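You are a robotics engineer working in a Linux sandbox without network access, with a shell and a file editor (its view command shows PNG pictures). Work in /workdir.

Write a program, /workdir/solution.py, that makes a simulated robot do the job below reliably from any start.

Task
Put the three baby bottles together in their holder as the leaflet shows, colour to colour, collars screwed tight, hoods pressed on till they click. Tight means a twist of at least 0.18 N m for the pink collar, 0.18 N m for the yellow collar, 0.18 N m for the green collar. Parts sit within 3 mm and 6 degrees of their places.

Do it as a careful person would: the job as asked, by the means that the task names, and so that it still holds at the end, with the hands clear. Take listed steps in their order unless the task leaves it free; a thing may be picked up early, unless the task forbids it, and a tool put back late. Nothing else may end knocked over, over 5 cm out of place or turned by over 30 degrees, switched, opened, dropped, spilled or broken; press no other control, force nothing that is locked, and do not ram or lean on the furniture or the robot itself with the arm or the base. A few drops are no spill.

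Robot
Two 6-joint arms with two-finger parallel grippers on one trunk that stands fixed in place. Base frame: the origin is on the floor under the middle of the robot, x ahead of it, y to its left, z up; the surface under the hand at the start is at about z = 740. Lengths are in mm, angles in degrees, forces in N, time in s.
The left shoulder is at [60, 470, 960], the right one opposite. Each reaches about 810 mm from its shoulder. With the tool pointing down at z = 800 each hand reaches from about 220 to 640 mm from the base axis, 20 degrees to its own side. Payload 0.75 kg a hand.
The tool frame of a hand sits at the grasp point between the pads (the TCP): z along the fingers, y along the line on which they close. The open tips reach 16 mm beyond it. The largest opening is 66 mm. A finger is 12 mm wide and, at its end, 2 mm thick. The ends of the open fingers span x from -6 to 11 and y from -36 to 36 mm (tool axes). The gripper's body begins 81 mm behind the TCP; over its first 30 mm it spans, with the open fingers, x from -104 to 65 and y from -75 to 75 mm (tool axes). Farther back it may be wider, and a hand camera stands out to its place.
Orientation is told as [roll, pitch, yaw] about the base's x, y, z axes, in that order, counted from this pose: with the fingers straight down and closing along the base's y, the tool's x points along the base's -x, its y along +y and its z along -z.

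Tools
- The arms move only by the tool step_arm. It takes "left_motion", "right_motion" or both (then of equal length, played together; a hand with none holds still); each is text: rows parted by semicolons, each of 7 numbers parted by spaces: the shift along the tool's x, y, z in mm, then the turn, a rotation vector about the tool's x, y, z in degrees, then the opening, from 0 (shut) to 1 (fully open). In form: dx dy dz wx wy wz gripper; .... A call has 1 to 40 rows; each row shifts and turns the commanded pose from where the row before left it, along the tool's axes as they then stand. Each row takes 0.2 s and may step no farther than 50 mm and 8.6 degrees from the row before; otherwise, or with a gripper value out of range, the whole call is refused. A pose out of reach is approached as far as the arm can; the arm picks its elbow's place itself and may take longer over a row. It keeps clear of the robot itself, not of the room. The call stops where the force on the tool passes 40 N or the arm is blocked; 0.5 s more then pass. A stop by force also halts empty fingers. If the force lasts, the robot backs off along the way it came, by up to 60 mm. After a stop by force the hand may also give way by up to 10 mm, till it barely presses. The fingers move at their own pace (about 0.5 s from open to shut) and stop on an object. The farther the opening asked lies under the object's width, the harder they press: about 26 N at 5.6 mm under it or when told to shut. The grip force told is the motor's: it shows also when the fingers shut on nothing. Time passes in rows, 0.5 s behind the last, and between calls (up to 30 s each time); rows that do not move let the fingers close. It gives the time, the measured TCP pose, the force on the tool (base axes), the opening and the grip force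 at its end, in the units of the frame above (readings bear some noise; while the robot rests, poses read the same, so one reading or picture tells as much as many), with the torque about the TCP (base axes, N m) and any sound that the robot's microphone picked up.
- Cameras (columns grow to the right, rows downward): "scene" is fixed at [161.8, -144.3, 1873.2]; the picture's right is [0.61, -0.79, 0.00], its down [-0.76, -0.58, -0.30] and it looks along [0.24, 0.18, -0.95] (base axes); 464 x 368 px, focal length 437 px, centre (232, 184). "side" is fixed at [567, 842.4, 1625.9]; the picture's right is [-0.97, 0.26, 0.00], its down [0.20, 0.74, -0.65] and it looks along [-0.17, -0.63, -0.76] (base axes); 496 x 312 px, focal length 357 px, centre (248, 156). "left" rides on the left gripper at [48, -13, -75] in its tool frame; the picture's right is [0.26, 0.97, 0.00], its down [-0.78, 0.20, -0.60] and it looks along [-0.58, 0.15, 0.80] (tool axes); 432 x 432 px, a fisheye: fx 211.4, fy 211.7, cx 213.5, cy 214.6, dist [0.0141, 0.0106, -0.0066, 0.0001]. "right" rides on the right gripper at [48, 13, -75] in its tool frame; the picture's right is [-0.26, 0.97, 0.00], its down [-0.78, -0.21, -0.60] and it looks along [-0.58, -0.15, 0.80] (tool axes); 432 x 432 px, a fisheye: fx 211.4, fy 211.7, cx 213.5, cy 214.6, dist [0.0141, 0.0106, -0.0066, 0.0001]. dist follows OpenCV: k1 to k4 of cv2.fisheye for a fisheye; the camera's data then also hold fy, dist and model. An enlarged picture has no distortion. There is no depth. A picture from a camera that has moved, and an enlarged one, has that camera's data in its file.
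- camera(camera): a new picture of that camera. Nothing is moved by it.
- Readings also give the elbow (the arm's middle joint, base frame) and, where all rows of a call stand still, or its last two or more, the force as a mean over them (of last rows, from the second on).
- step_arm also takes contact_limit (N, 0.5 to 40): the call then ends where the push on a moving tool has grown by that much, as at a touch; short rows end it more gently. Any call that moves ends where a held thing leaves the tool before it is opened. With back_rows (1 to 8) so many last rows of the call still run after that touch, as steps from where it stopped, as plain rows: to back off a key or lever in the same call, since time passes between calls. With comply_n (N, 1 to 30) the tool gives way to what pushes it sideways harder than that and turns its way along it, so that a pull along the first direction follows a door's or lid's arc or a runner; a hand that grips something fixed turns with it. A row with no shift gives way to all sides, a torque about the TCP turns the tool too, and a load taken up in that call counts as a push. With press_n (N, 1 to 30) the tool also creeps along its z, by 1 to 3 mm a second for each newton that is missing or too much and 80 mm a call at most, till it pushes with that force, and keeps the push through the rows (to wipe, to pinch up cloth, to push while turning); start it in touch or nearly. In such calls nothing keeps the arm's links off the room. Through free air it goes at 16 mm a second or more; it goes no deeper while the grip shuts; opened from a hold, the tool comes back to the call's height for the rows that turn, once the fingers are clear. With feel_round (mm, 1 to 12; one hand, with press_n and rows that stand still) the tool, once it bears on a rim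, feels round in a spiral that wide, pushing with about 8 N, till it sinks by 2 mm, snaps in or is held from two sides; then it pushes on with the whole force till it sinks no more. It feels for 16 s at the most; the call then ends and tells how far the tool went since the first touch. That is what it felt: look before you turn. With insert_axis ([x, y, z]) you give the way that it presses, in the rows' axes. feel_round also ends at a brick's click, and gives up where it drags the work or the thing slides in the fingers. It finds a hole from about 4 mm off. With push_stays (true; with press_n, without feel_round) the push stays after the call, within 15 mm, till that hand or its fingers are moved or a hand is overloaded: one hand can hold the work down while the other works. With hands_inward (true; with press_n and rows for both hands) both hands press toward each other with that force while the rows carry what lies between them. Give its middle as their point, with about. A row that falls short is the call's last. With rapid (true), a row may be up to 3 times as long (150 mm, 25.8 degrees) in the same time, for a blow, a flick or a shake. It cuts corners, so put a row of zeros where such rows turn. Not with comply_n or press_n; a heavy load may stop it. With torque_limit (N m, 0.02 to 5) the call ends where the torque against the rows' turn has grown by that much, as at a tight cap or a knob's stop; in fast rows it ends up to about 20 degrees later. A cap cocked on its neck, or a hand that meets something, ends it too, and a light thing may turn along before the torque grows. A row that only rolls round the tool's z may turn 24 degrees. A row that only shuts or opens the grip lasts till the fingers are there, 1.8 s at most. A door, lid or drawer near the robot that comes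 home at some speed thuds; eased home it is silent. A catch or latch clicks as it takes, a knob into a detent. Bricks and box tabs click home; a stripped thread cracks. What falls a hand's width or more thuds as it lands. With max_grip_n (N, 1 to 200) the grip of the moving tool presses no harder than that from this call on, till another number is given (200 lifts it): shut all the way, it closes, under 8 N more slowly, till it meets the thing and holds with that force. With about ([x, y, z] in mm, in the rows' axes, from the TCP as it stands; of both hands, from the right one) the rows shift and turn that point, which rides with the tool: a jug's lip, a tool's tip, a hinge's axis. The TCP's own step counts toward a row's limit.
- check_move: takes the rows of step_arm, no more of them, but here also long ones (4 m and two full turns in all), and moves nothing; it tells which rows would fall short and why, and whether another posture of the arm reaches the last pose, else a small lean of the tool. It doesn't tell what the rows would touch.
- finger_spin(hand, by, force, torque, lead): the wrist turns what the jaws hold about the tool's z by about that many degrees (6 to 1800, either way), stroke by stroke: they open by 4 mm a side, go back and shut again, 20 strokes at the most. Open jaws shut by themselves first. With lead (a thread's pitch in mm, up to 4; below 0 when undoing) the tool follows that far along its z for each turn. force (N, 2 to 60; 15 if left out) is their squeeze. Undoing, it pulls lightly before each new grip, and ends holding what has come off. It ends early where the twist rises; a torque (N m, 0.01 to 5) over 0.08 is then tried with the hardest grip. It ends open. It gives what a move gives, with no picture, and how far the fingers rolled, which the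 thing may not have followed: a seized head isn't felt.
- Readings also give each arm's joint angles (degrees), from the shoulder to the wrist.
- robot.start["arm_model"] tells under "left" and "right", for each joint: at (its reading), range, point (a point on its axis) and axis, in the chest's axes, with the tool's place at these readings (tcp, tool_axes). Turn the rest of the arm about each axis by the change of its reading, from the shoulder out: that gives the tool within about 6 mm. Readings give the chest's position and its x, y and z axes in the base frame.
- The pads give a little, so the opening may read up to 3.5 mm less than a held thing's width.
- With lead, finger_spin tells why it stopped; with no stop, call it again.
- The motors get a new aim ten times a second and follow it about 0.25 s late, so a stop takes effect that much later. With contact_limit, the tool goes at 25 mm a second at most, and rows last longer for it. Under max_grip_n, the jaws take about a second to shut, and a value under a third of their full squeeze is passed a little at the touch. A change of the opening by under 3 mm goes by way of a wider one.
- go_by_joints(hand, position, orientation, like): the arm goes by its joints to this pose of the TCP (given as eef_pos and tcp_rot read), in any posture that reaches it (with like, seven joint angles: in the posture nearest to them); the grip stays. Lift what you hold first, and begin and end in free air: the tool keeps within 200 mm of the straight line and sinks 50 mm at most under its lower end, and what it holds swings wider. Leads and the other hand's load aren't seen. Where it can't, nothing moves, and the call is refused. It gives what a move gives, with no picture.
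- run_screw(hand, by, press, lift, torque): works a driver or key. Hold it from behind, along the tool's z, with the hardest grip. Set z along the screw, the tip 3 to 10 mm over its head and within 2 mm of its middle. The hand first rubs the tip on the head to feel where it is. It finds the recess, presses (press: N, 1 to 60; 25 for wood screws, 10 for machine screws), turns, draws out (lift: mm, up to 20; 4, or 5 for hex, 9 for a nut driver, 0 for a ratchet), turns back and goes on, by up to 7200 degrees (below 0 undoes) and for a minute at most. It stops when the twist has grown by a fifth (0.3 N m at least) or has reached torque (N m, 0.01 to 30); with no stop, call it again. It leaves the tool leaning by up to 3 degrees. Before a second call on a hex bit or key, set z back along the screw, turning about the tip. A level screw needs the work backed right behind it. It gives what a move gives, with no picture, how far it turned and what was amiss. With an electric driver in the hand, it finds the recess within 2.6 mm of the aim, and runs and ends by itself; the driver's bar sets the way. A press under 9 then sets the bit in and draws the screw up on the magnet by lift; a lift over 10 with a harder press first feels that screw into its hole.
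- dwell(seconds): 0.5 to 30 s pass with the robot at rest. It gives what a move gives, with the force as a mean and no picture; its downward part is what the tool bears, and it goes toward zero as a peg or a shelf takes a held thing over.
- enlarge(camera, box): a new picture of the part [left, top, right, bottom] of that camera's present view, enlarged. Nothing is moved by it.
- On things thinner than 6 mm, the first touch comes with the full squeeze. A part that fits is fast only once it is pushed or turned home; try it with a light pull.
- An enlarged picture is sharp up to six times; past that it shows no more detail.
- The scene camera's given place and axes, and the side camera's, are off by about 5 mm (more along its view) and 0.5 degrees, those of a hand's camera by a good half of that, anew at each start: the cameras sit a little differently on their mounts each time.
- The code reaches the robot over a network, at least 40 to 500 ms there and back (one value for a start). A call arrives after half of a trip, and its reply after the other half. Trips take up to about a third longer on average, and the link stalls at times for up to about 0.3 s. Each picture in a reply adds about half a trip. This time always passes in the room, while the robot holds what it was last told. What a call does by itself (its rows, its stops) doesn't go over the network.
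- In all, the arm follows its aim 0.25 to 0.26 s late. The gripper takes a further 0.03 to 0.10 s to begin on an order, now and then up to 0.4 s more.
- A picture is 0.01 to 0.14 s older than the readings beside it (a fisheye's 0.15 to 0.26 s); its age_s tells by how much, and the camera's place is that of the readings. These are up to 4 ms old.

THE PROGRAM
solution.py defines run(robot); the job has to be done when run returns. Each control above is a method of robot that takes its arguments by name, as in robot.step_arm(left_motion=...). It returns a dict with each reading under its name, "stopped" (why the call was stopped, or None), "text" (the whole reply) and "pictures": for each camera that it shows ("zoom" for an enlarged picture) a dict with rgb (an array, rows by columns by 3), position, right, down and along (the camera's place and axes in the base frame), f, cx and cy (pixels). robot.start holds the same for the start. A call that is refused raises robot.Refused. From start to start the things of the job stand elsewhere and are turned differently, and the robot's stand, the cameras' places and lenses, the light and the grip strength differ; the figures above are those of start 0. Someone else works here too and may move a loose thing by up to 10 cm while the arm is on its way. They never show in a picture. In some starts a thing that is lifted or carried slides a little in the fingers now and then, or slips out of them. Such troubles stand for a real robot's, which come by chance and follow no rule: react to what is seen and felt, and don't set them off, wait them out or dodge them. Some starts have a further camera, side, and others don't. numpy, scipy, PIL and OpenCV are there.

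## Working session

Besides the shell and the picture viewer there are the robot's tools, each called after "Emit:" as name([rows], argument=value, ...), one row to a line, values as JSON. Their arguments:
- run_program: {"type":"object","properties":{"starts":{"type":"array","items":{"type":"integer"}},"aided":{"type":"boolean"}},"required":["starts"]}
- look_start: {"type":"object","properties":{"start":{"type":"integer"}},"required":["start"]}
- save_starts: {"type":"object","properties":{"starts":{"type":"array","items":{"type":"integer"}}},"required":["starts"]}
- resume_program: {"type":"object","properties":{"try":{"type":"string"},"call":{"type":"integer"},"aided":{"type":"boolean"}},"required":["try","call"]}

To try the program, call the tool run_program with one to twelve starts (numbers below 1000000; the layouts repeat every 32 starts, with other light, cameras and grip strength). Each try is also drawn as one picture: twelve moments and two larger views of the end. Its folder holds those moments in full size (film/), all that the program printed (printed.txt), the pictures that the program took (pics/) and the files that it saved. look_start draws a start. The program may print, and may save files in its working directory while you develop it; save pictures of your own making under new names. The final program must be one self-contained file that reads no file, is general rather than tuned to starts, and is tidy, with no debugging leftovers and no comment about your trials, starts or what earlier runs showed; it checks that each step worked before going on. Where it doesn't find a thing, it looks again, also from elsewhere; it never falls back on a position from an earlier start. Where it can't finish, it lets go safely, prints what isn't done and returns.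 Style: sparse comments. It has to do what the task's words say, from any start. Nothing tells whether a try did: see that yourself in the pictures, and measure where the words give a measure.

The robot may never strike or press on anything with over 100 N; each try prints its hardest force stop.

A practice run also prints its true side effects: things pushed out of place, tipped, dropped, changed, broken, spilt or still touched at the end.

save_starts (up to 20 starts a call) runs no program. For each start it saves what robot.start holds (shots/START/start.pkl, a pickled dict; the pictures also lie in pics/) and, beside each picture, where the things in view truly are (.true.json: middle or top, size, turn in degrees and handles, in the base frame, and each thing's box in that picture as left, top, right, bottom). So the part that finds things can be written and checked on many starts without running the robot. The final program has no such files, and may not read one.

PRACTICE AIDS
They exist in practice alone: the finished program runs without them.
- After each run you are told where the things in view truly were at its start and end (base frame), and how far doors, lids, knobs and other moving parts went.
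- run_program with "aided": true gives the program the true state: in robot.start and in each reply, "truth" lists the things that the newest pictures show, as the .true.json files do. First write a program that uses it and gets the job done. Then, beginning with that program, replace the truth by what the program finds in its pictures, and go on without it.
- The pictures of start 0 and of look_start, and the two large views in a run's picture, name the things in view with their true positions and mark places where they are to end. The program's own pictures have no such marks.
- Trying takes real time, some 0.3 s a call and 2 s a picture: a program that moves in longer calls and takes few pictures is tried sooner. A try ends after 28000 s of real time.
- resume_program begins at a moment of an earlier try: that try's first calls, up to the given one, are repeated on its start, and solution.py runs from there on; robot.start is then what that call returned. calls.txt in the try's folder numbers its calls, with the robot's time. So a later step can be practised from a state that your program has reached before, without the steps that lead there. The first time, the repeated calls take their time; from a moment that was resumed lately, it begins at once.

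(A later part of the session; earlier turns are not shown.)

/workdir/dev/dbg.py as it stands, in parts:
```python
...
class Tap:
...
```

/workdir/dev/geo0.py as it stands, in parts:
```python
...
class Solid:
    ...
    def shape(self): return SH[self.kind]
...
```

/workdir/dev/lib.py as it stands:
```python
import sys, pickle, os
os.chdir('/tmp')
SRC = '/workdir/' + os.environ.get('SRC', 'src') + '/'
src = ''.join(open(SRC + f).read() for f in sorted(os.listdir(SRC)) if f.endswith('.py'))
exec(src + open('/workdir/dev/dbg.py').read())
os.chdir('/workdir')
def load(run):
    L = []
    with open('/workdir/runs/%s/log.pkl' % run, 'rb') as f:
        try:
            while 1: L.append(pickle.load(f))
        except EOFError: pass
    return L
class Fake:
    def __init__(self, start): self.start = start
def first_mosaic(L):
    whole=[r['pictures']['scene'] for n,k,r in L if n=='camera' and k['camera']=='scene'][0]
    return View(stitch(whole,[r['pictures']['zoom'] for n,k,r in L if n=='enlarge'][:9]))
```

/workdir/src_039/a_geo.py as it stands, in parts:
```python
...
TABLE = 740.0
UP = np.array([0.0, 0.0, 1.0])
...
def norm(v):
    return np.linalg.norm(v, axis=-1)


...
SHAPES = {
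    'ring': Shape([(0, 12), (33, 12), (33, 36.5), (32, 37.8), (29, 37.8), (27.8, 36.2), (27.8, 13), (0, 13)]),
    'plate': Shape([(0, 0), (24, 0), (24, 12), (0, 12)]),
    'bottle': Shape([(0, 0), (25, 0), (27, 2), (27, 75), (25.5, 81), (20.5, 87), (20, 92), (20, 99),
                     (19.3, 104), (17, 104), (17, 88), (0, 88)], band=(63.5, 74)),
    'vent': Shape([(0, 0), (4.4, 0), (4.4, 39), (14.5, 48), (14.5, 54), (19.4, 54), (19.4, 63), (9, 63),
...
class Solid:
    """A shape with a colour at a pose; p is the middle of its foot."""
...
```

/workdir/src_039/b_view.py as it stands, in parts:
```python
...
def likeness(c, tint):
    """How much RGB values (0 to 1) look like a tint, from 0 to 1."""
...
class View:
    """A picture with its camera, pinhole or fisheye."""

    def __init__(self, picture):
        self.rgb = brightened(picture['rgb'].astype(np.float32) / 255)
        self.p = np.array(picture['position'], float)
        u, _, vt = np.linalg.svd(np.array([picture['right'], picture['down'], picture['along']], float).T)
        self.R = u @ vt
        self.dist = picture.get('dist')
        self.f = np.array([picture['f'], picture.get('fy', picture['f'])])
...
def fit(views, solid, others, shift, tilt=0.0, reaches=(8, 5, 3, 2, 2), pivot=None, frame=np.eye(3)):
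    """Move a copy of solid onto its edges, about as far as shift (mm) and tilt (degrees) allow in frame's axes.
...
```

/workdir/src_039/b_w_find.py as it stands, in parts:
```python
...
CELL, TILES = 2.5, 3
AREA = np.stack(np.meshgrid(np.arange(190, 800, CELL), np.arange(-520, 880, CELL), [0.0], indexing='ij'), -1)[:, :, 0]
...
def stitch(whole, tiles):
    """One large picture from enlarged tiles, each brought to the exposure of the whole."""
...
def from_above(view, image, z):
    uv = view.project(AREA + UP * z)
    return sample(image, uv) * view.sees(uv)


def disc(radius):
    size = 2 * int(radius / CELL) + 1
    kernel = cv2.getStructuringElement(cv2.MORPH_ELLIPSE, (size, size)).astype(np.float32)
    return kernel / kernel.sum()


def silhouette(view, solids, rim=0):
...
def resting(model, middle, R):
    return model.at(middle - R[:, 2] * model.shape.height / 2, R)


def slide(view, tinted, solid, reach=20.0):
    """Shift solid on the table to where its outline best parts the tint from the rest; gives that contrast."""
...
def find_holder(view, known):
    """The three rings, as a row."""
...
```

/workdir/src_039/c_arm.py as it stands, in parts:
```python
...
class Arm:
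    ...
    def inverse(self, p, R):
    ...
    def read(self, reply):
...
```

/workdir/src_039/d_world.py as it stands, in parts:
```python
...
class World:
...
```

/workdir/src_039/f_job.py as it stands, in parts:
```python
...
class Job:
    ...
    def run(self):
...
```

View /tmp/mos.png

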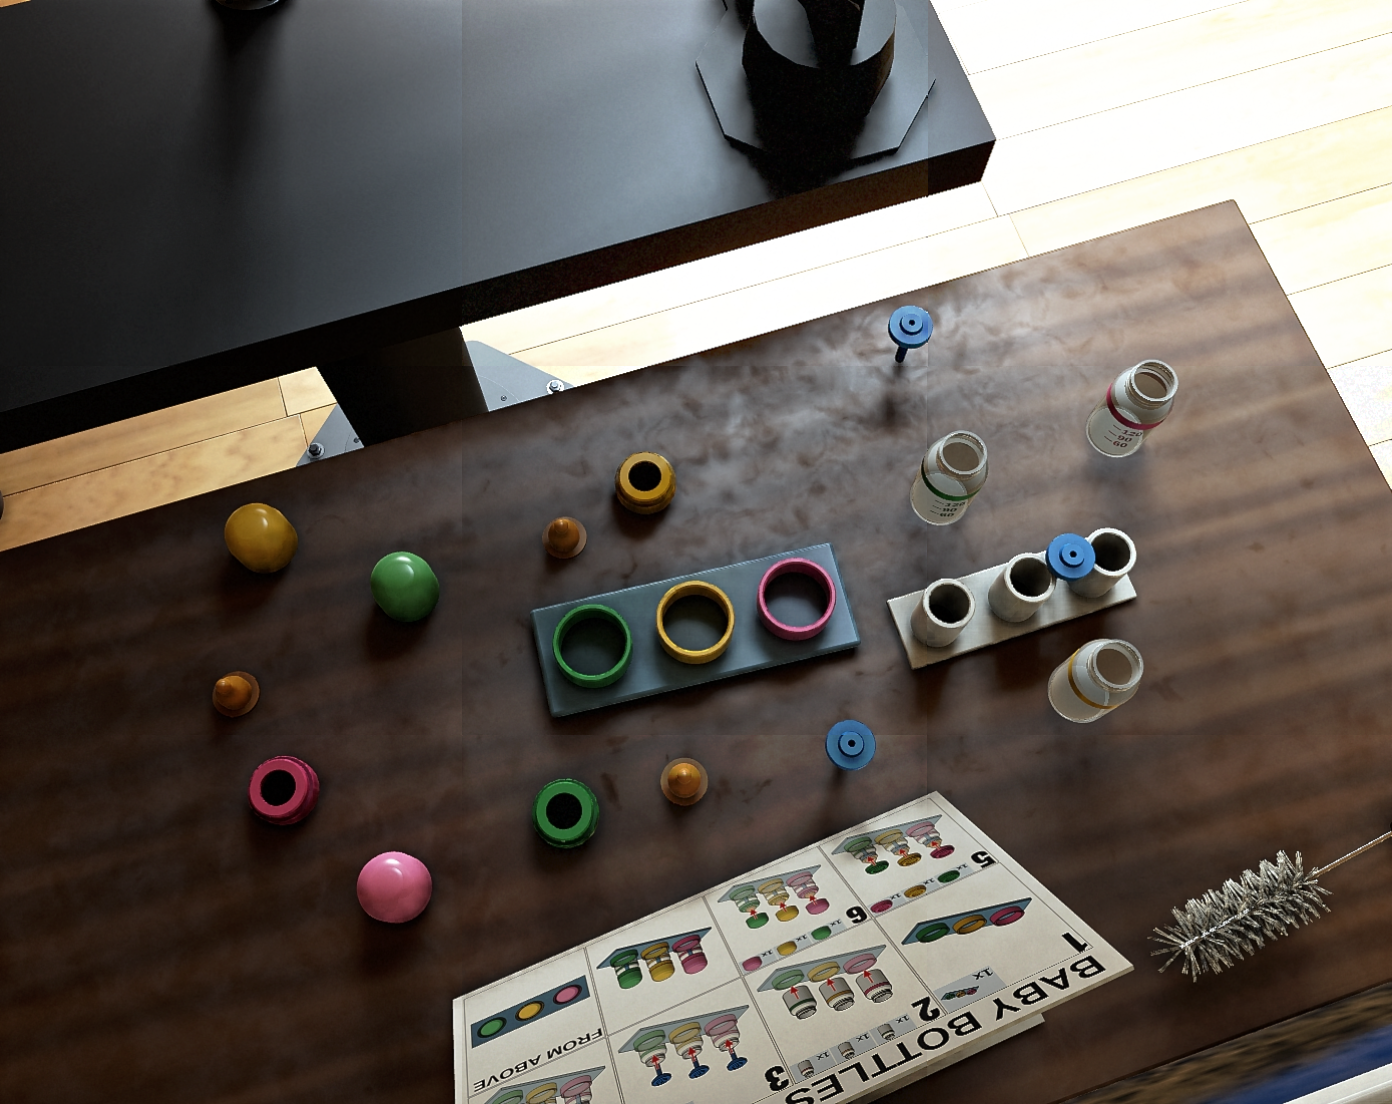

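Emit:
save_starts(starts=[362,360])

```text
shots/362: start.pkl, pics/000_scene.true.json, pics/000_right.true.json, pics/000_left.true.json, pics/000_side.true.json
shots/360: start.pkl, pics/000_scene.true.json, pics/000_right.true.json, pics/000_left.true.json, pics/000_side.true.json
```

```bash
cd /workdir; cat dev/dbg.py | head -70; cat > dev/pics_replay.py <<'E'
# replay the survey of a final-build run from its saved pictures
exec(open('/workdir/dev/lib.py').read())
import json,glob
from PIL import Image
def pic(f):
    d=json.load(open(f[:-4]+'.json')); d['rgb']=np.array(Image.open(f).convert('RGB')); return d
class End(BaseException): pass
class PicRobot:
    Refused=type("Refused",(Exception,),{})
    def __init__(s,run,last):
        s.start=pickle.load(open('shots/%s/start.pkl'%run.split('start')[1],'rb'))
        s.fs=[f for f in sorted(glob.glob('runs/%s/pics/*.png'%run)) if 0<int(f.split('/')[-1].split('_')[0])<=last]
    def next(s,name):
        if not s.fs or name not in s.fs[0]: raise End
        f=s.fs.pop(0); Tap.n=int(f.split('/')[-1].split('_')[0]); return pic(f)
    def camera(s,camera):
        p=s.next(camera)
        if camera!='scene':
            arm=s.world.arms[camera=='right']; v=View(p); R=v.R@arm.mount[1].T
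            arm.q=arm.inverse(v.p-R@arm.mount[0],R); arm.width=66
        return {'pictures':{camera:p}}
    def enlarge(s,camera,box): return {'pictures':{'zoom':s.next('zoom')}}
def survey(run,last):
    r=PicRobot(run,last); job=Job(r); r.world=job.world
    job.travel=job.park=lambda *a:None
    try: job.survey(job.world.parts)
    except End: pass
    return job
E
cat > /tmp/a.py <<'E'
exec(open('/workdir/dev/pics_replay.py').read())
sketch=lambda *a:None
def note(*a): print(Tap.n,*[np.round(x,1) if isinstance(x,np.ndarray) else x for x in a])
_o=World.observe
def ob(self,view,source,hiding=()):
    _o(self,view,source,hiding); print('     ',np.round(self.estimate.x[source.index],1).tolist())
World.observe=ob
job=survey('039_start362',50)
E
```

```text
import pickle, time
LOG = []
_f = open('trace.txt', 'w')
np.set_printoptions(precision=1, suppress=True, linewidth=200)
def note(*a):
    print('[%d]' % Tap.n, *a, file=_f, flush=True)
class Tap:
    n = 0
    truth = None
    replay = None
    def __init__(self, robot):
        self._r = robot; self.start = robot.start; self.Refused = robot.Refused; self._old = []
        if Tap.replay:
            with open('/workdir/runs/%s/log.pkl' % Tap.replay[0], 'rb') as f:
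                self._old = [pickle.load(f) for _ in range(Tap.replay[1] + 1)]
            self.start = self._old.pop(0)[2]
        Tap.truth = self.start.get('truth')
        self._log = open('log.pkl', 'wb'); pickle.dump(('start', {}, self.start), self._log)
    def __getattr__(self, name):
        def call(**k):
            if self._old:
                n0, k0, r = self._old.pop(0); assert n0 == name, (n0, name, Tap.n)
            else:
                r = getattr(self._r, name)(**k)
            Tap.n += 1
            if r.get('truth'): Tap.truth = r['truth']
            pickle.dump((name, k, r), self._log); self._log.flush()
            odd = [l for l in r['text'].split('\n') if not l.startswith(('t:', 'left_', 'right_', 'chest', 'left joints', 'right joints', 'taken', 'stops so far')) and 'it has an f' not in l]
            if odd: note('  >>', name, ' | '.join(odd))
            return r
        return call
def true_solids(truth=None):
    out = []
    for t in truth or Tap.truth:
        n = t['name']; c = np.array(t['centre'], float); col = n.replace('-', ' ').split()[0]
        if 'holder' in n:
            out += [Solid('ring', col, c - [0, 0, 19] + heading(t['yaw']) * k * RING_PITCH) for col, k in (('pink', -1), ('yellow', 0), ('green', 1))]
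            continue
        kind = ([k for k in SHAPES if k in n and k != 'plate'] or [None])[0]
        if kind is None or 'brush' in n or 'rack' in n: continue
        s = Solid(kind, col if col in COLOURS else None, c - UP * SHAPES[kind].height / 2); s.tilt = t['tilt']; s.yaw = t['yaw']; out.append(s)
    for s in out:
        if abs(s.p[2] - TABLE) < 0.8: s.p[2] = TABLE
    return out
def truth_near(p, r=45):
    return ' '.join('%s(%d %d %d y%d t%d)' % (t['name'].split()[-1][:3], *t['centre'][:2], t['foot_top_z'][0], t['yaw'], t['tilt']) for t in Tap.truth or [] if norm(np.array(t['centre'][:2]) - p[:2]) < r)
def sketch(view, solids, name, scale=2):
    if Tap.replay and Tap.n <= Tap.replay[1]: return
    im = cv2.resize((view.rgb[..., ::-1] ** 0.8 * 255).astype(np.uint8), None, fx=scale, fy=scale, interpolation=cv2.INTER_CUBIC)
    b = cv2.resize(view.blind, None, fx=scale, fy=scale, interpolation=cv2.INTER_NEAREST)
    im[cv2.morphologyEx(b, cv2.MORPH_GRADIENT, np.ones((2, 2))) > 0] = (90, 0, 90)
    for s in solids:
        for u in view.outline(s, solids)[1]:
            cv2.circle(im, tuple(np.round((u + 0.5) * scale - 0.5).astype(int)), 1, (255, 255, 0) if s.kind != 'vent' else (0, 0, 255), -1)
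    cv2.imwrite('v%04d_%s.jpg' % (Tap.n, name.replace(' ', '_')), im)
```

View /workdir/runs/039_start360/film.png

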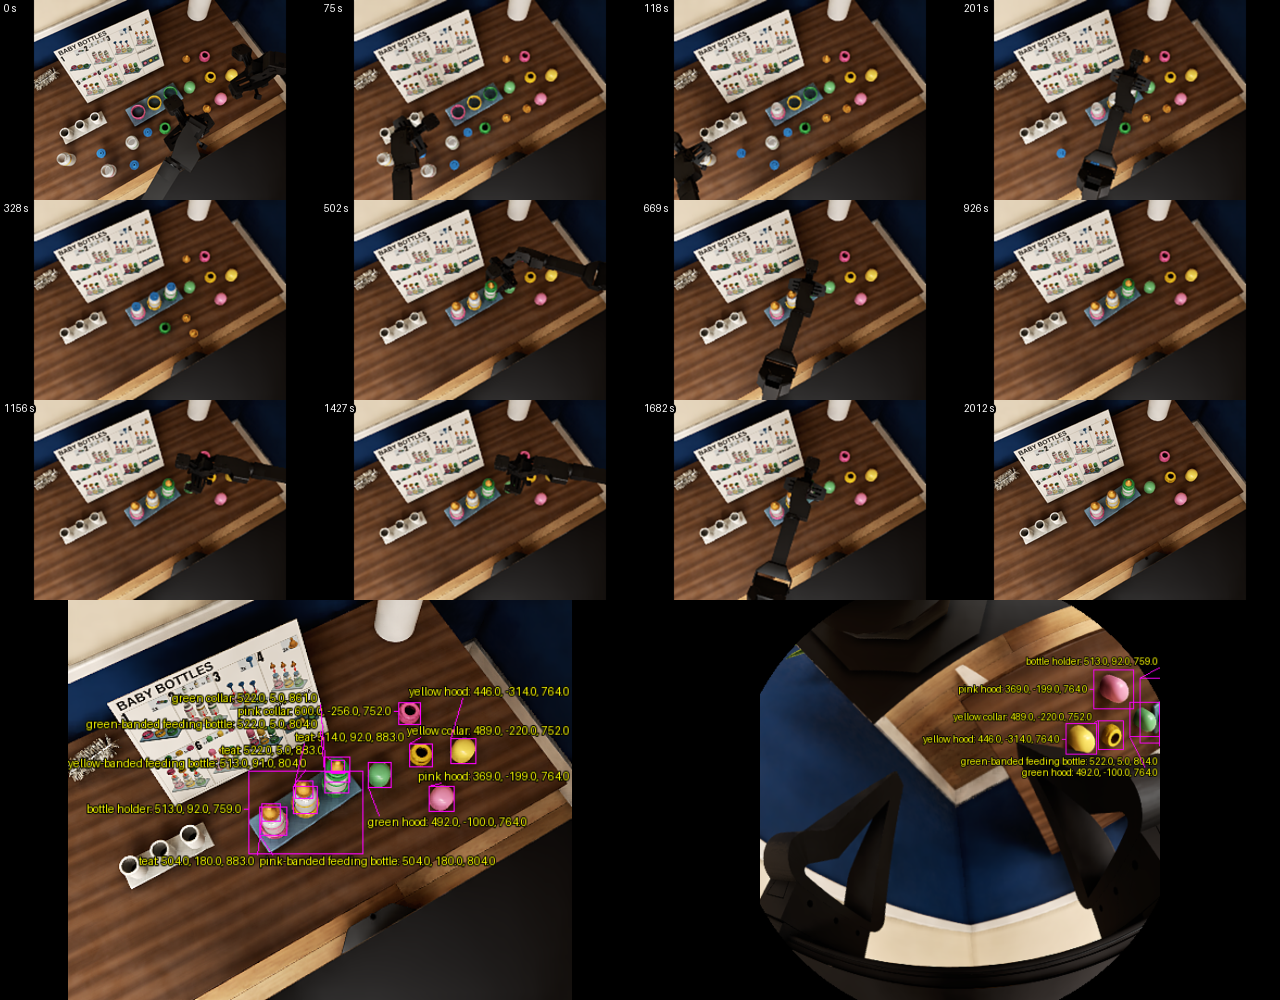

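```bash
cd /workdir; OMP_NUM_THREADS=1 python3 /tmp/a.py 2>&1 | cut -c1-230
```

```text
14 seen 0.5 True 
      [0.0, 0.0, 0.0, 0.0, 0.0, 0.0]
14 seen 0.5 True pr:94 yr:82 gr:80
      [-1.3, -2.5, 2.9, 0.3, -0.2, 0.1]
14 found pink hood [617.4 -80.5 740. ] 0
14 found yellow hood [ 295.4 -123.8  740. ] 0
14 found green hood [376.3 -15.1 740. ] 0
14 found vent [626.5 294.1 740. ] 0
14 found pink collar [ 513.7 -150.8  740. ] 0
14 found bottle [635.5 504.7 740. ] 0
14 found yellow collar [342.8 210.3 740. ] 0
14 found vent [290.7 474.2 740. ] 0
14 found green collar [601.5  63.6 740. ] 0
14 found vent [534.1 523.  740. ] 0
14 found teat [ 420.1 -174.9  740. ] 0
14 seen 0.5 True pr:93 yr:81 gr:79  b:91  v:81  v:78  v:65  t:72 pc:80 yc:73 gc:75 ph:97 yh:99 gh:99
      [-10.7, -2.0, 7.0, 0.3, -0.9, 0.1]
17 fingers right 0.8 [-4.2  0.1  2.5 -0.1 -0.   0.1]
17 seen 5.34 True gr:62  t:68 pc:85 gc:83 yh:100 gh:96
      [1.0, -0.1, 0.4, -1.0, 2.0, -1.4, -0.0, 0.1, 0.0, -4.4, -1.5, 0.1, -0.0, -0.0, -4.1, 0.1, 2.5, -0.1, -0.1, 0.1]
20 seen 0.76 True pr:91 yr:94 gr:84  v:95  v:46 yc:75 gc:79 yh:100 gh:99
      [0.4, -0.1, 0.4, -0.4, 2.1, -2.2, 0.0, 0.1, -0.0, -4.3, -0.6, 0.4, -0.1, -0.1, -3.9, 0.3, 2.5, 0.0, -0.2, 0.1]
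20 found teat [374.2 127.5 740. ] 0
20 found bottle [437.9 457.3 740. ] 0
20 found teat [610.2 163.8 740. ] 0
20 seen 0.35 True pr:91 yr:94 gr:83  b:87  v:95  v:48  t:82  t:81 yc:74 gc:79 yh:100 gh:99
      [0.4, -0.1, 0.4, -0.3, 2.1, -2.3, 0.0, 0.1, -0.0, -4.2, -0.8, 0.7, -0.1, -0.1, -3.9, 0.4, 2.6, 0.1, -0.2, 0.1]
23 seen 0.35 True  t:62  t:84 pc:84 gc:85 ph:93 yh:95
      [0.5, -0.3, 0.6, -0.4, 2.0, -2.1, 0.0, 0.1, 0.0, -3.6, -0.5, 0.2, -0.1, -0.0, -3.9, 0.4, 2.5, 0.1, -0.2, 0.1]
28 fingers left 0.68 [-3.3  1.6  0.3 -0.1  0.   0.1]
28 seen 5.34 True pr:78 yr:85 gr:86  b:83  b:95  v:41  t:59  t:87 yc:55 gc:72 ph:90 yh:93
      [-0.7, -0.4, 0.6, -0.5, 0.2, 0.4, -0.1, 0.1, 0.0, -7.7, 4.3, -0.6, -0.0, -0.0, -3.2, 1.6, 0.4, -0.1, -0.1, 0.1]
30 seen 0.54 True yr:72 gr:80  v:87  t:88  t:43  t:87 pc:75 yc:66 gc:69 yh:90 gh:98
      [-0.2, -0.4, 0.7, -0.5, -0.0, 1.1, -0.0, 0.1, -0.0, -9.0, 2.1, -0.4, 0.0, -0.1, -3.4, 1.7, 0.3, -0.0, 0.1, 0.1]
33 seen 0.41 True pr:85 yr:89 gr:76  b:83  b:84  v:9  t:69  t:75  t:78 pc:72 gc:86 ph:93 gh:100
      [0.1, -0.0, 0.2, -0.4, -0.0, 1.5, -0.1, 0.1, 0.0, -12.1, 1.7, -0.9, -0.2, 0.0, -3.5, 1.4, 0.1, -0.2, 0.2, 0.1]
33 missed vent [543.2 519.9 743.8] 0
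33 found vent [552.3 522.1 740.2] 0
33 seen 0.29 True pr:85 yr:89 gr:77  b:84  b:84  v:70  t:72  t:75  t:76 pc:72 gc:86 ph:93 gh:100
      [0.1, 0.0, 0.1, -0.3, -0.0, 1.5, -0.1, 0.1, 0.0, -12.3, 1.7, -1.1, -0.2, 0.0, -3.5, 1.4, 0.1, -0.2, 0.2, 0.0]
36 seen 0.33 True pr:86 yr:85  b:77  b:82  v:77  v:75
      [0.1, -0.1, 0.1, -0.3, -0.0, 1.6, -0.1, 0.1, -0.0, -12.6, 1.9, -0.2, -0.1, 0.3, -3.4, 1.4, 0.3, -0.2, 0.1, 0.1]
36 seen 0.5 True pr:93 yr:80 gr:78  b:91  b:65  v:80  v:80  v:63  t:74  t:38  t:46 pc:80 yc:73 gc:74 ph:98 yh:99 gh:99
      [-8.0, 0.9, 7.1, 0.0, -1.0, -0.0]
48 seen 0.5 True pr:92 yr:83 gr:79  b:91  b:64  v:81  v:79  v:65  t:74  t:39  t:46 pc:78 yc:73 gc:73 ph:98 yh:98 gh:99
      [-8.3, 0.8, 7.2, 0.1, -1.1, -0.0]
```

```bash
cd /workdir; sed -i 's/,50)/,60)/' /tmp/a.py; cat >> /tmp/a.py <<'E'
for p in job.world.parts: print(p,p.state,p.p.round(),round(p.lean),p.examined,p.votes.round(1))
E
OMP_NUM_THREADS=1 python3 /tmp/a.py 2>&1 | grep -v "^      " | tail -n 32 | cut -c1-200; python3 - <<'E'
from PIL import Image
import glob
ns=['036_left','051_right','054_right','062_left','065_left','073_right','078_left','090_left']
W=Image.new('RGB',(432*4,432*2))
for i,n in enumerate(ns): W.paste(Image.open('/workdir/runs/039_start362/pics/%s.png'%n),(432*(i%4),432*(i//4)))
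W.save('/tmp/m.png')
E
```

```text
23 seen 0.35 True  t:62  t:84 pc:84 gc:85 ph:93 yh:95
28 fingers left 0.68 [-3.3  1.6  0.3 -0.1  0.   0.1]
28 seen 5.34 True pr:78 yr:85 gr:86  b:83  b:95  v:41  t:59  t:87 yc:55 gc:72 ph:90 yh:93
30 seen 0.54 True yr:72 gr:80  v:87  t:88  t:43  t:87 pc:75 yc:66 gc:69 yh:90 gh:98
33 seen 0.41 True pr:85 yr:89 gr:76  b:83  b:84  v:9  t:69  t:75  t:78 pc:72 gc:86 ph:93 gh:100
33 missed vent [543.2 519.9 743.8] 0
33 found vent [552.3 522.1 740.2] 0
33 seen 0.29 True pr:85 yr:89 gr:77  b:84  b:84  v:70  t:72  t:75  t:76 pc:72 gc:86 ph:93 gh:100
36 seen 0.33 True pr:86 yr:85  b:77  b:82  v:77  v:75
36 seen 0.5 True pr:93 yr:80 gr:78  b:91  b:65  v:80  v:80  v:63  t:74  t:38  t:46 pc:80 yc:73 gc:74 ph:98 yh:99 gh:99
48 seen 0.5 True pr:92 yr:83 gr:79  b:91  b:64  v:81  v:79  v:65  t:74  t:39  t:46 pc:78 yc:73 gc:73 ph:98 yh:98 gh:99
51 seen 0.29 True gr:72  t:67  t:90 pc:86 gc:81 ph:91 yh:100 gh:99
54 seen 0.27 True yr:82 gr:80  b:86  v:86  v:45  t:81  t:82 yc:68 gc:82 gh:100
57 seen 0.26 True gr:85  v:86  t:65  t:85 pc:79 gc:83 ph:88 yh:100
pink ring fitted [498. 298. 739.] 0 False [0. 0. 0.]
yellow ring fitted [492. 210. 739.] 0 False [0. 0. 0.]
green ring fitted [485. 123. 739.] 0 False [0. 0. 0.]
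bottle loose [643. 504. 738.] 0 True [0. 3. 0.]
bottle loose [442. 456. 739.] 0 True [0.  0.  3.3]
bottle lost [0. 0. 0.] 0 False [0. 0. 0.]
vent loose [634. 293. 739.] 0 True [0. 0. 0.]
vent loose [301. 472. 739.] 0 True [0. 0. 0.]
vent loose [545. 517. 749.] 0 True [0. 0. 0.]
teat loose [ 427. -176.  741.] 0 True [0. 0. 0.]
teat loose [377. 126. 741.] 0 True [0. 0. 0.]
teat loose [613. 162. 740.] 0 True [0. 0. 0.]
pink collar loose [ 520. -153.  740.] 0 True [0. 0. 0.]
yellow collar loose [352. 209. 740.] 0 True [0. 0. 0.]
green collar loose [609.  62. 739.] 0 True [0. 0. 0.]
pink hood loose [624. -83. 739.] 0 True [0. 0. 0.]
yellow hood loose [ 303. -124.  740.] 0 True [0. 0. 0.]
green hood loose [384. -16. 740.] 0 True [0. 0. 0.]
```

View /tmp/m.png

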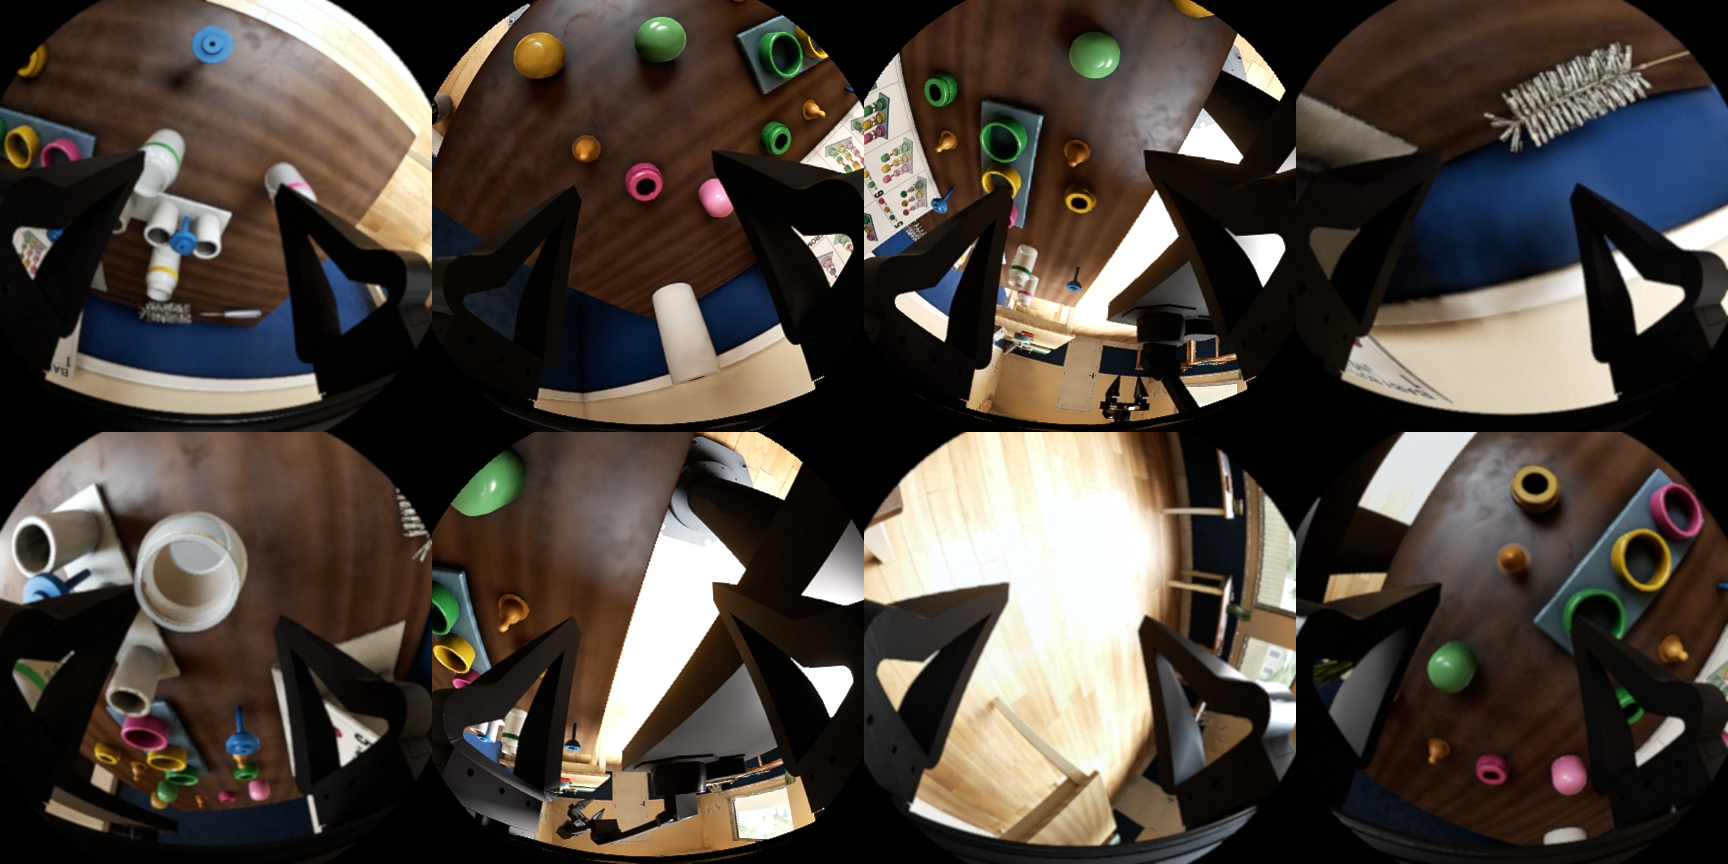

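```bash
cd /workdir; ls runs/039_start360/pics/*.png | sed 's/.*\///;s/.png//' | tr '\n' ' ' | cut -c1-1500; echo; awk '$2>470 && $2<640' runs/039_start360/calls.txt | cut -c1-140 | tr '\n' ';' | sed 's/ s step_arm/s/g; s/ s enlarge/e/g; s/ s camera/C/g'; ls shots | tr '\n' ' '
```

```text
000_left 000_right 000_scene 000_side 006_scene 007_zoom 008_zoom 009_zoom 010_zoom 011_zoom 012_zoom 013_zoom 014_zoom 015_zoom 018_right 021_right 023_right 028_left 030_left 033_left 036_left 038_left 042_left 047_left 049_left 059_left 062_left 065_left 071_left 073_left 081_left 084_left 087_left 092_left 094_left 102_left 105_left 108_left 113_left 115_left 124_left 126_left 130_left 135_left 137_left 146_left 148_left 151_left 156_left 158_left 165_left 169_right 173_right 180_right 191_left 195_left 200_left 203_left 211_left 213_left 217_left 221_left 223_left 230_left 234_right 238_right 243_right 245_right 252_right 256_left 261_left 265_left 267_left 275_left 279_right 283_right 292_right 302_right 310_right 317_left 321_right 324_right 326_scene 327_zoom 328_zoom 329_zoom 330_zoom 331_zoom 332_zoom 333_zoom 334_zoom 335_zoom 338_left 342_right 345_right 349_left 353_left 364_left 368_right 372_left 374_left 378_left 387_left 392_right 395_left 398_right 405_left 409_right 413_left 416_right 422_left 427_right 430_left 433_right 440_left 444_right 447_left 451_right 457_left 461_right 465_left 468_right 474_left 478_right 482_left 485_right 491_left 496_right 499_left 502_right 508_left 513_right 516_left 519_right 525_left 530_right 533_left 536_right 542_left 547_right 550_left 553_right 559_left 564_right 567_left 570_right 576_left 580_right 584_left 587_right 593_left 597_right 600_left 604_right 610_left 614_right 617_left 620_right 627_left 631_right 634_le

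234 471.6s;235 473.7s;236 475.3s;237 476.4s;238 478.3s;239 478.4C;240 487.5s;241 488.7s;242 496.0s;243 496.1C;244 498.3s;245 499.6s;246 500.9s;247 501.1C;248 502.4s;249 504.0s;250 506.1s;251 511.0s;252 512.6s;253 513.5s;254 518.8s;255 519.0C;256 520.4s;257 521.3s;258 522.9s;259 525.0s;260 530.7s;261 532.3s;262 533.4s;263 539.1s;264 539.4C;265 540.8s;266 541.7s;267 543.3s;268 545.4s;269 546.9s;270 548.2s;271 551.4s;272 551.6C;273 552.9s;274 555.4s;275 562.1s;276 571.0s;277 572.0s;278 572.2C;279 581.5s;280 582.4s;281 588.3s;282 588.5C;283 592.2s;284 592.4C;285 599.7s;286 599.9C;287 600.2e;288 600.5e;289 600.8e;290 601.0e;291 601.3e;292 601.6e;293 601.9e;294 602.1e;295 602.4e;296 613.7s;297 614.8s;298 615.0C;299 624.3s;300 625.2s;301 631.1s;302 631.2C;303 634.8s;304 635.0C;0 1 10 11 12 13 14 15 17 18 2 22 3 32 33 34 35 36 360 362 37 38 39 4 40 41 42 43 44 45 46 47 5 6 7 8 9 
```

```bash
cd /workdir; python3 - <<'E'
from PIL import Image
ns=['279_right','283_right','292_right','302_right','310_right','317_left','321_right','324_right']
W=Image.new('RGB',(432*4,432*2))
for i,n in enumerate(ns): W.paste(Image.open('/workdir/runs/039_start360/pics/%s.png'%n),(432*(i%4),432*(i//4)))
W.save('/tmp/m.png')
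E
cut -c1-150 runs/039_start360/printed.txt | head -3; grep -v "step_arm$\|camera$\|enlarge$" runs/039_start360/calls.txt | head
```

```text
Trying again: the green collar isn't where it was.
The green collar holds fast, but its seat can't be confirmed.
Trying again: the green collar isn't where it was.
```

View /tmp/m.png

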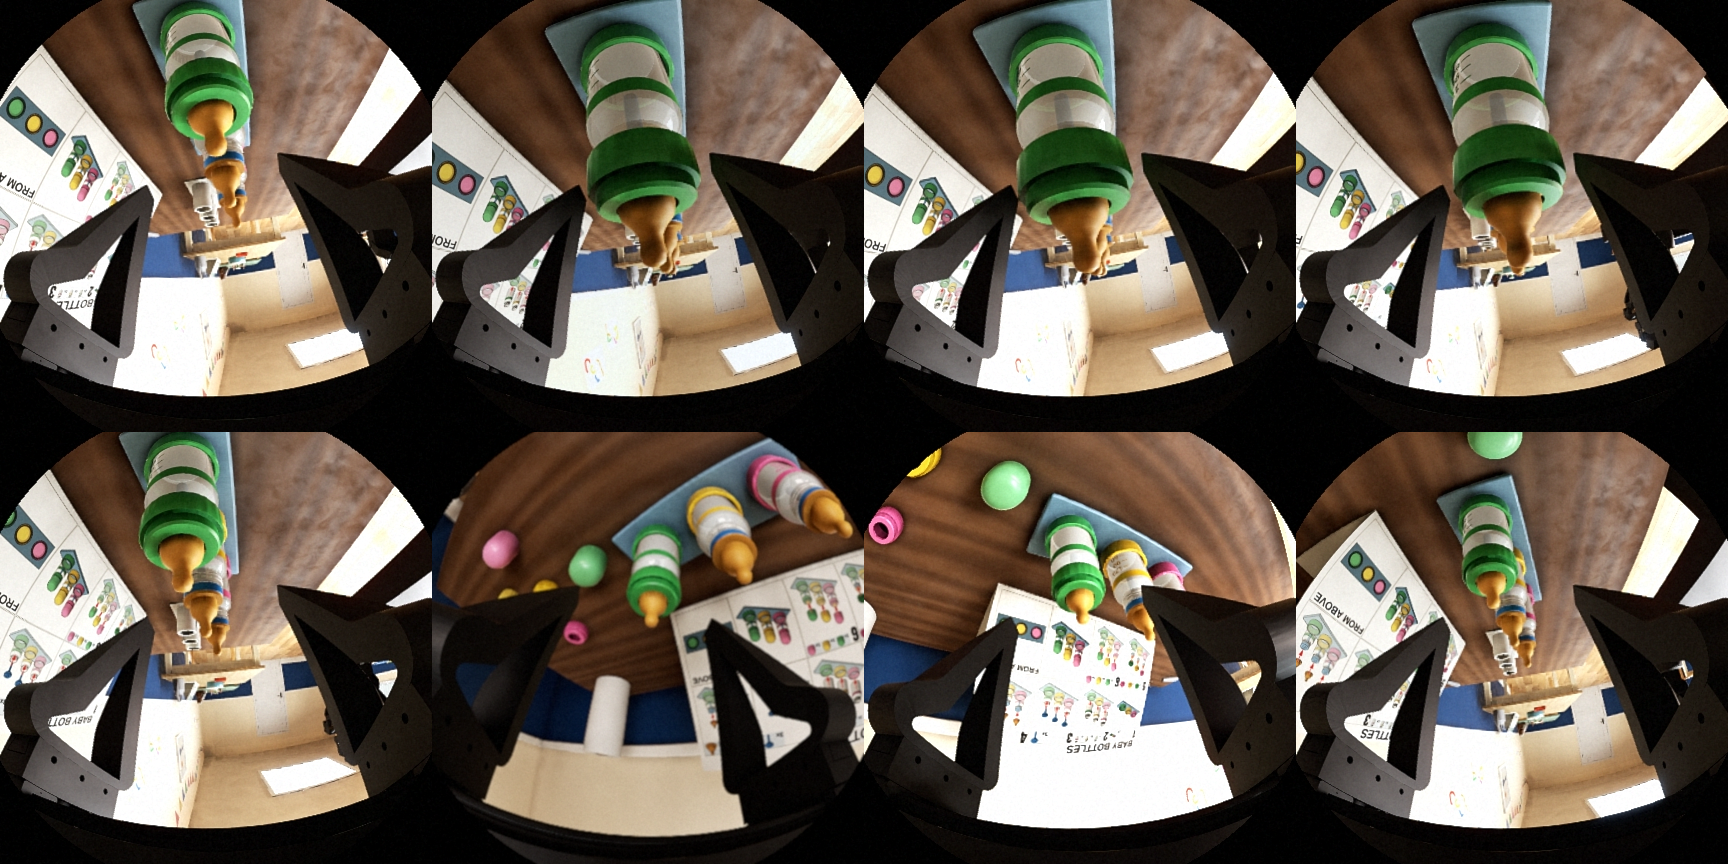

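```bash
cd /workdir; grep -E "^\[(2[4-9][0-9]|30[0-9])\]" runs/038_start232/trace.txt | grep -E "STROKE|grip|twist|settled|>>" | sed -E 's/(tea|tub|bot)\([^)]*\) ?//g' | cut -c1-170; for n in 279_right 283_right 292_right 302_right 310_right; do python3 -c "
import json; d=json.load(open('runs/039_start360/pics/$n.json')); print('$n', d['position'], d['along'])"; done
cat > /tmp/h.py <<'E'
exec(open('/workdir/dev/lib.py').read())
import glob
out=[]
for d in sorted(glob.glob('runs/03[0-8]_start*')):
    run=d.split('/')[1]
    try: L=load(run)
    except Exception: continue
    H=[(i,np.r_[t['centre'][:2],t['yaw']]) for i,(n,k,r) in enumerate(L) for t in r.get('truth') or [] if 'holder' in t['name']]
    if len(H)<2: continue
    j=[(norm(b[1][:2]-a[1][:2])+1.5*abs((b[1][2]-a[1][2]+180)%360-180),a[0],b[0]) for a,b in zip(H,H[1:])]
    out.append((max(j),run))
for o in sorted(out)[::-1][:8]: print(o)
print(len(out))
E
python3 /tmp/h.py
```

```text
[242] settled 2 [-0.5 -0.8  0.8] 0.2
[249] STROKE green collar [505.7   1.5 851.3] right tilt 36 way -264 span 102
[257] settled 0 [ 0.1 -0.1  0.9] 0.1
[258] collar grip 53.0 [-0.3  0.8 -4.1] col(506 1 851 y64 t0)
[260] twist 13 turned 103 F [-0.  -2.9 10.9] T [ 45. -17.  15.] [-2.6 -1.  -6.7] None
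[262] STROKE green collar [505.9   1.4 849.8] right tilt 36 way -264 span 102
[265] settled 1 [-0.5  0.2 -0.5] 0.1
[266] collar grip 51.6 [ 1.7 -0.1  0.8] col(508 0 850 y-37 t0)
[268] twist 13 turned 103 F [-1.9 -4.  14.4] T [ 38. -10.  16.] [-2.1 -0.3 -1.7] None
[270] STROKE green collar [506.7   1.3 848.6] right tilt 36 way -264 span 102
[273] settled 1 [-0.  -0.2 -0.4] 0.2
[274] collar grip 52.9 [0.4 0.5 3.1] col(506 -1 850 y-141 t0)
[276] twist 13 turned 103 F [-1.7 -3.5  9.5] T [ 44. -23.  18.] [-4.7  1.6 -7.3] None
[278] STROKE green collar [505.9   0.1 847.4] right tilt 36 way -258 span 108
[281] settled 1 [-0.3  0.5  0.2] 0.5
[282] collar grip 52.2 [ 1.  -1.  -0.3] col(507 -1 848 y123 t0)
[284] twist 14 turned 108 F [-2.3 -3.7 12.3] T [ 45. -11.  18.] [-4.   1.4 -2.5] None
[286] STROKE green collar [507.1   1.2 846.2] right tilt 36 way -264 span 102
[289] settled 1 [ 0.1 -0.4  0.3] 0.4
[290] collar grip 52.9 [ 0.2  0.3 -0.5] col(506 -2 846 y10 t0)
[292] twist 13 turned 103 F [-1.4 -2.9 10.6] T [ 48. -10.  16.] [-5.3  1.5 -6.8] None
[294] STROKE green collar [506.   -0.1 845.1] right tilt 30 way -276 span 70
[298] settled 2 [0.4 0.3 0.2] 0.3
[299] collar grip 44.8 [-0.5 -1.  -0.4] col(506 -1 845 y-86 t0)
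[303]   >> step_arm stopped in row 21 (right hand): the torque grew by the amount asked; the commanded pose is now the measured one
[303] twist 28 turned 49 F [-2.8 -3.1  1.4] T [-2.  3. -5.] [-4.2 -0.8 -0.4] stopped in row 21 (right hand): the torque grew by the amoun
[307]   >> step_arm stopped in row 3 (right hand): the torque grew by the amount asked; the commanded pose is now the measured one
[307] twist 10 turned 2 F [1.3 1.5 3.7] T [-14.   9.  -1.] [-2.9  0.7 -0.1] stopped in row 3 (right hand): the torque grew by the amount
279_right [512.8, -90.2, 956.4] [0.0011, 0.9297, -0.3684]
283_right [507.2, -88.4, 903.2] [-0.011, 0.9261, -0.377]
292_right [506.4, -88.0, 899.9] [-0.0195, 0.9286, -0.3708]
302_right [516.8, -89.0, 901.7] [-0.1105, 0.9237, -0.3666]
310_right [516.7, -90.4, 955.2] [-0.087, 0.9438, -0.3189]
((np.float64(5.5), 845, 846), '037_start274')
((np.float64(5.0990195135927845), 677, 678), '032_start114')
((np.float64(3.1622776601683795), 694, 695), '038_start306')
((np.float64(2.914213562373095), 307, 308), '033_start135')
((np.float64(2.914213562373095), 225, 226), '035_start193')
((np.float64(2.5), 569, 570), '038_start338')
((np.float64(2.5), 449, 450), '033_start114')
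((np.float64(2.5), 401, 402), '038_start231')
44
```

```bash
cd /workdir; cat > /tmp/b.py <<'E'
exec(open('/workdir/dev/pics_replay.py').read())
run='039_start362'
fs=[f for f in sorted(glob.glob('runs/%s/pics/*.png'%run)) if not f.split('/')[-1].startswith('000')]
view=View(stitch(pic(fs[0]),[pic(f) for f in fs[1:10]]))
known=find_holder(view,[]); kind='bottle'; shape=SHAPES[kind]; model=Solid(kind,None,np.zeros(3))
light = view.rgb.max(2) ** 2
tinted = likeness(view.rgb, model.tint) * light * ~silhouette(view, known, 1) * (view.blind == 0)
plan = from_above(view, tinted, TABLE + 0.7 * shape.height)
blobs = cv2.filter2D(plan, -1, disc(shape.radius)) - cv2.filter2D(plan, -1, disc(2 * shape.radius))
peaks = np.argwhere((blobs > 0.02) & (blobs == ndimage.maximum_filter(blobs, int(2 * shape.radius / CELL))))
print(len(peaks))
for r,(i,j) in enumerate(sorted(peaks, key=lambda k: -blobs[tuple(k)])):
    g=resting(model, AREA[i, j] + UP * (TABLE + shape.height/2), np.eye(3)); c=slide(view,tinted,g,20)
    s,sup=fit([view], g, known, [4, 4, 0.5], 0, (4, 3, 2, 2))
    print(r,AREA[i,j][:2],'%.3f c %.2f sup %.2f'%(blobs[i,j],c,sup))
Image.fromarray(np.hstack([(plan*255).clip(0,255),(blobs*1000).clip(0,255)]).astype(np.uint8)).resize((1680,366)).save('/tmp/m.png')
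E
OMP_NUM_THREADS=1 python3 /tmp/b.py | column -c 200; python3 - <<'E'
import json,glob,pickle
d=json.load(open('/workdir/shots/362/pics/000_scene.true.json')); print([k for k in (d if isinstance(d,list) else d.items())][:1]); 
E
```

```text
[('time_s', 0.0)]bash: column: command not found
Exception ignored on flushing sys.stdout:
BrokenPipeError: [Errno 32] Broken pipe
```

View /tmp/m.png

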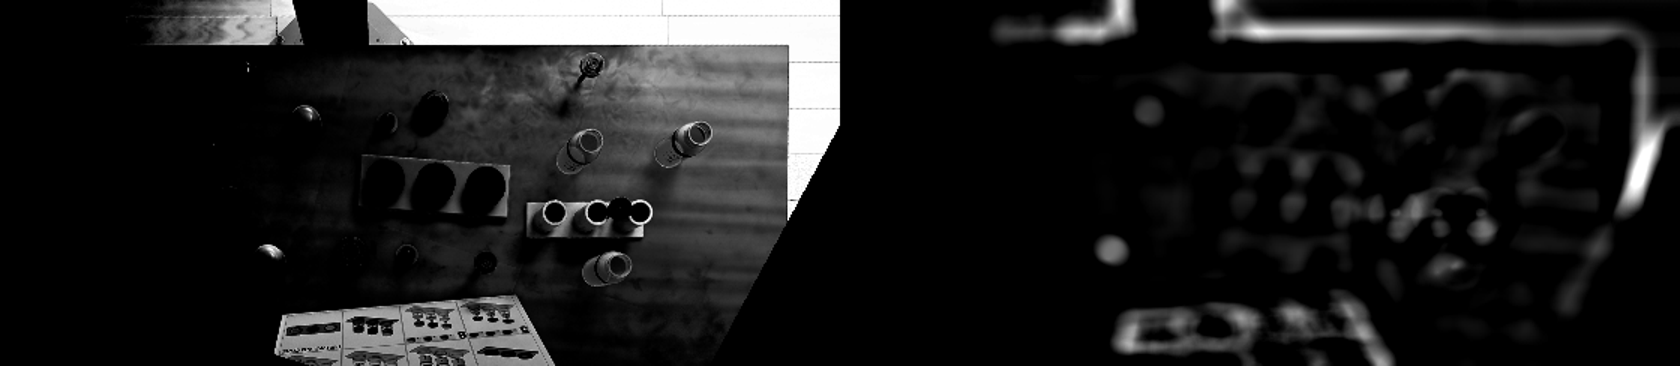

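```bash
cd /workdir; awk 'NR>=46 && NR<=135' runs/039_start362/calls.txt | tr '\n' ';' | sed 's/ s step_arm/s/g; s/ s enlarge/e/g; s/ s camera/C/g'; echo; for f in $(ls runs/039_start362/pics/*_left.json | sort | sed -n '18,60p'); do python3 -c "
import json,sys; d=json.load(open('$f')); print('$f'[-13:-10], [round(x) for x in d['position']], [round(x,2) for x in d['along']],end='; ')"; done; python3 - <<'E'
from PIL import Image
import glob
fs=sorted(glob.glob('/workdir/runs/039_start362/film/*'))
print([f.split('/')[-1] for f in fs])
E
```

```text
46 121.1s;47 121.2C;48 129.0s;49 129.1C;50 141.1s;51 141.8s;52 143.0s;53 144.3s;54 150.3s;55 150.4C;56 157.0s;57 157.8s;58 158.7s;59 158.8C;60 168.2s;61 169.0s;62 169.8s;63 171.0s;64 171.7s;65 177.7s;66 177.8C;67 184.5s;68 185.3s;69 185.4C;70 186.8s;71 189.4s;72 198.5s;73 199.3s;74 200.1s;75 200.9s;76 201.0C;77 201.1e;78 201.2e;79 201.3e;80 201.5e;81 201.6e;82 201.7e;83 201.8e;84 201.9e;85 202.1e;86 211.4s;87 211.5C;88 218.9s;89 219.0C;90 224.3s;91 224.4C;92 230.0s;93 230.8s;94 230.9C;95 232.0s;96 232.1C;97 234.7s;98 234.8C;99 234.9e;100 235.0e;101 235.1e;102 235.2e;103 235.4e;104 235.5e;105 235.6e;106 235.7e;107 235.8e;108 245.1s;109 245.2C;110 252.6s;111 252.7C;112 257.7s;113 257.7C;114 262.9s;115 263.7s;116 263.8C;117 264.8s;118 265.6s;119 265.7C;120 266.8s;121 266.9C;122 268.0s;123 268.1C;124 269.8s;125 269.9C;126 270.0e;127 270.1e;128 270.2e;129 270.3e;130 270.4e;131 270.5e;132 270.7e;133 270.8e;134 270.9e;135 280.2s;
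176 [89, 914, 1198] [-0.15, 0.66, -0.74]; 179 [76, 915, 1200] [-0.14, 0.67, -0.73]; 184 [611, 625, 1098] [-0.45, 0.36, -0.81]; 186 [613, 626, 1094] [-0.46, 0.36, -0.81]; 188 [613, 626, 1100] [-0.45, 0.35, -0.82]; 191 [615, 627, 1099] [-0.45, 0.35, -0.82]; 193 [621, 620, 1101] [-0.44, 0.34, -0.83]; 201 [566, 429, 1015] [0.28, 0.32, -0.9]; 203 [566, 428, 1016] [0.28, 0.32, -0.9]; 205 [565, 428, 1022] [0.29, 0.32, -0.9]; 226 [566, 425, 1018] [0.28, 0.33, -0.9]; 228 [565, 425, 1026] [0.3, 0.34, -0.89]; 230 [564, 433, 1030] [0.31, 0.34, -0.89]; 232 [564, 434, 1031] [0.31, 0.34, -0.89]; 253 [566, 432, 1023] [0.29, 0.35, -0.89]; 255 [566, 432, 1023] [0.29, 0.35, -0.89]; 257 [566, 432, 1023] [0.29, 0.35, -0.89]; 259 [564, 434, 1029] [0.31, 0.34, -0.89]; 282 [563, 436, 1041] [0.32, 0.36, -0.88]; 284 [562, 437, 1046] [0.33, 0.36, -0.87]; 286 [562, 444, 1047] [0.33, 0.36, -0.87]; 288 [562, 444, 1046] [0.33, 0.37, -0.87]; 309 [562, 443, 1048] [0.33, 0.38, -0.86]; 311 [564, 444, 1042] [0.32, 0.38, -0.87]; 313 [563, 452, 1043] [0.32, 0.39, -0.86]; 315 [563, 453, 1046] [0.32, 0.4, -0.86]; 336 [564, 452, 1041] [0.31, 0.41, -0.86]; 338 [562, 451, 1050] [0.32, 0.41, -0.85]; 347 [561, 448, 1055] [0.34, 0.4, -0.85]; 349 [562, 448, 1050] [0.33, 0.4, -0.85]; 351 [562, 438, 1054] [0.33, 0.42, -0.85]; 358 [562, 432, 1053] [0.34, 0.42, -0.84]; 366 [560, 427, 1058] [0.35, 0.42, -0.84]; 376 [561, 421, 1052] [0.34, 0.42, -0.84]; 378 [563, 421, 1043] [0.32, 0.42, -0.85]; 380 [563, 422, 1044] [0.32, 0.42, -0.85]; 382 [561, 425, 1058] [0.34, 0.44, -0.83]; 388 [561, 426, 1060] [0.34, 0.45, -0.83]; 391 [562, 430, 1055] [0.34, 0.43, -0.84]; 393 [562, 430, 1055] [0.34, 0.43, -0.84]; 395 [560, 431, 1061] [0.35, 0.43, -0.83]; 397 [559, 433, 1067] [0.36, 0.44, -0.82]; 404 [512, 25, 958] [0.78, -0.58, -0.23];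 ['00_0s.png', '01_60s.png', '02_114s.png', '03_201s.png', '04_304s.png', '05_452s.png', '06_634s.png', '07_732s.png', '08_869s.png', '09_1021s.png', '10_1168s.png', '11_1347s.png']
```

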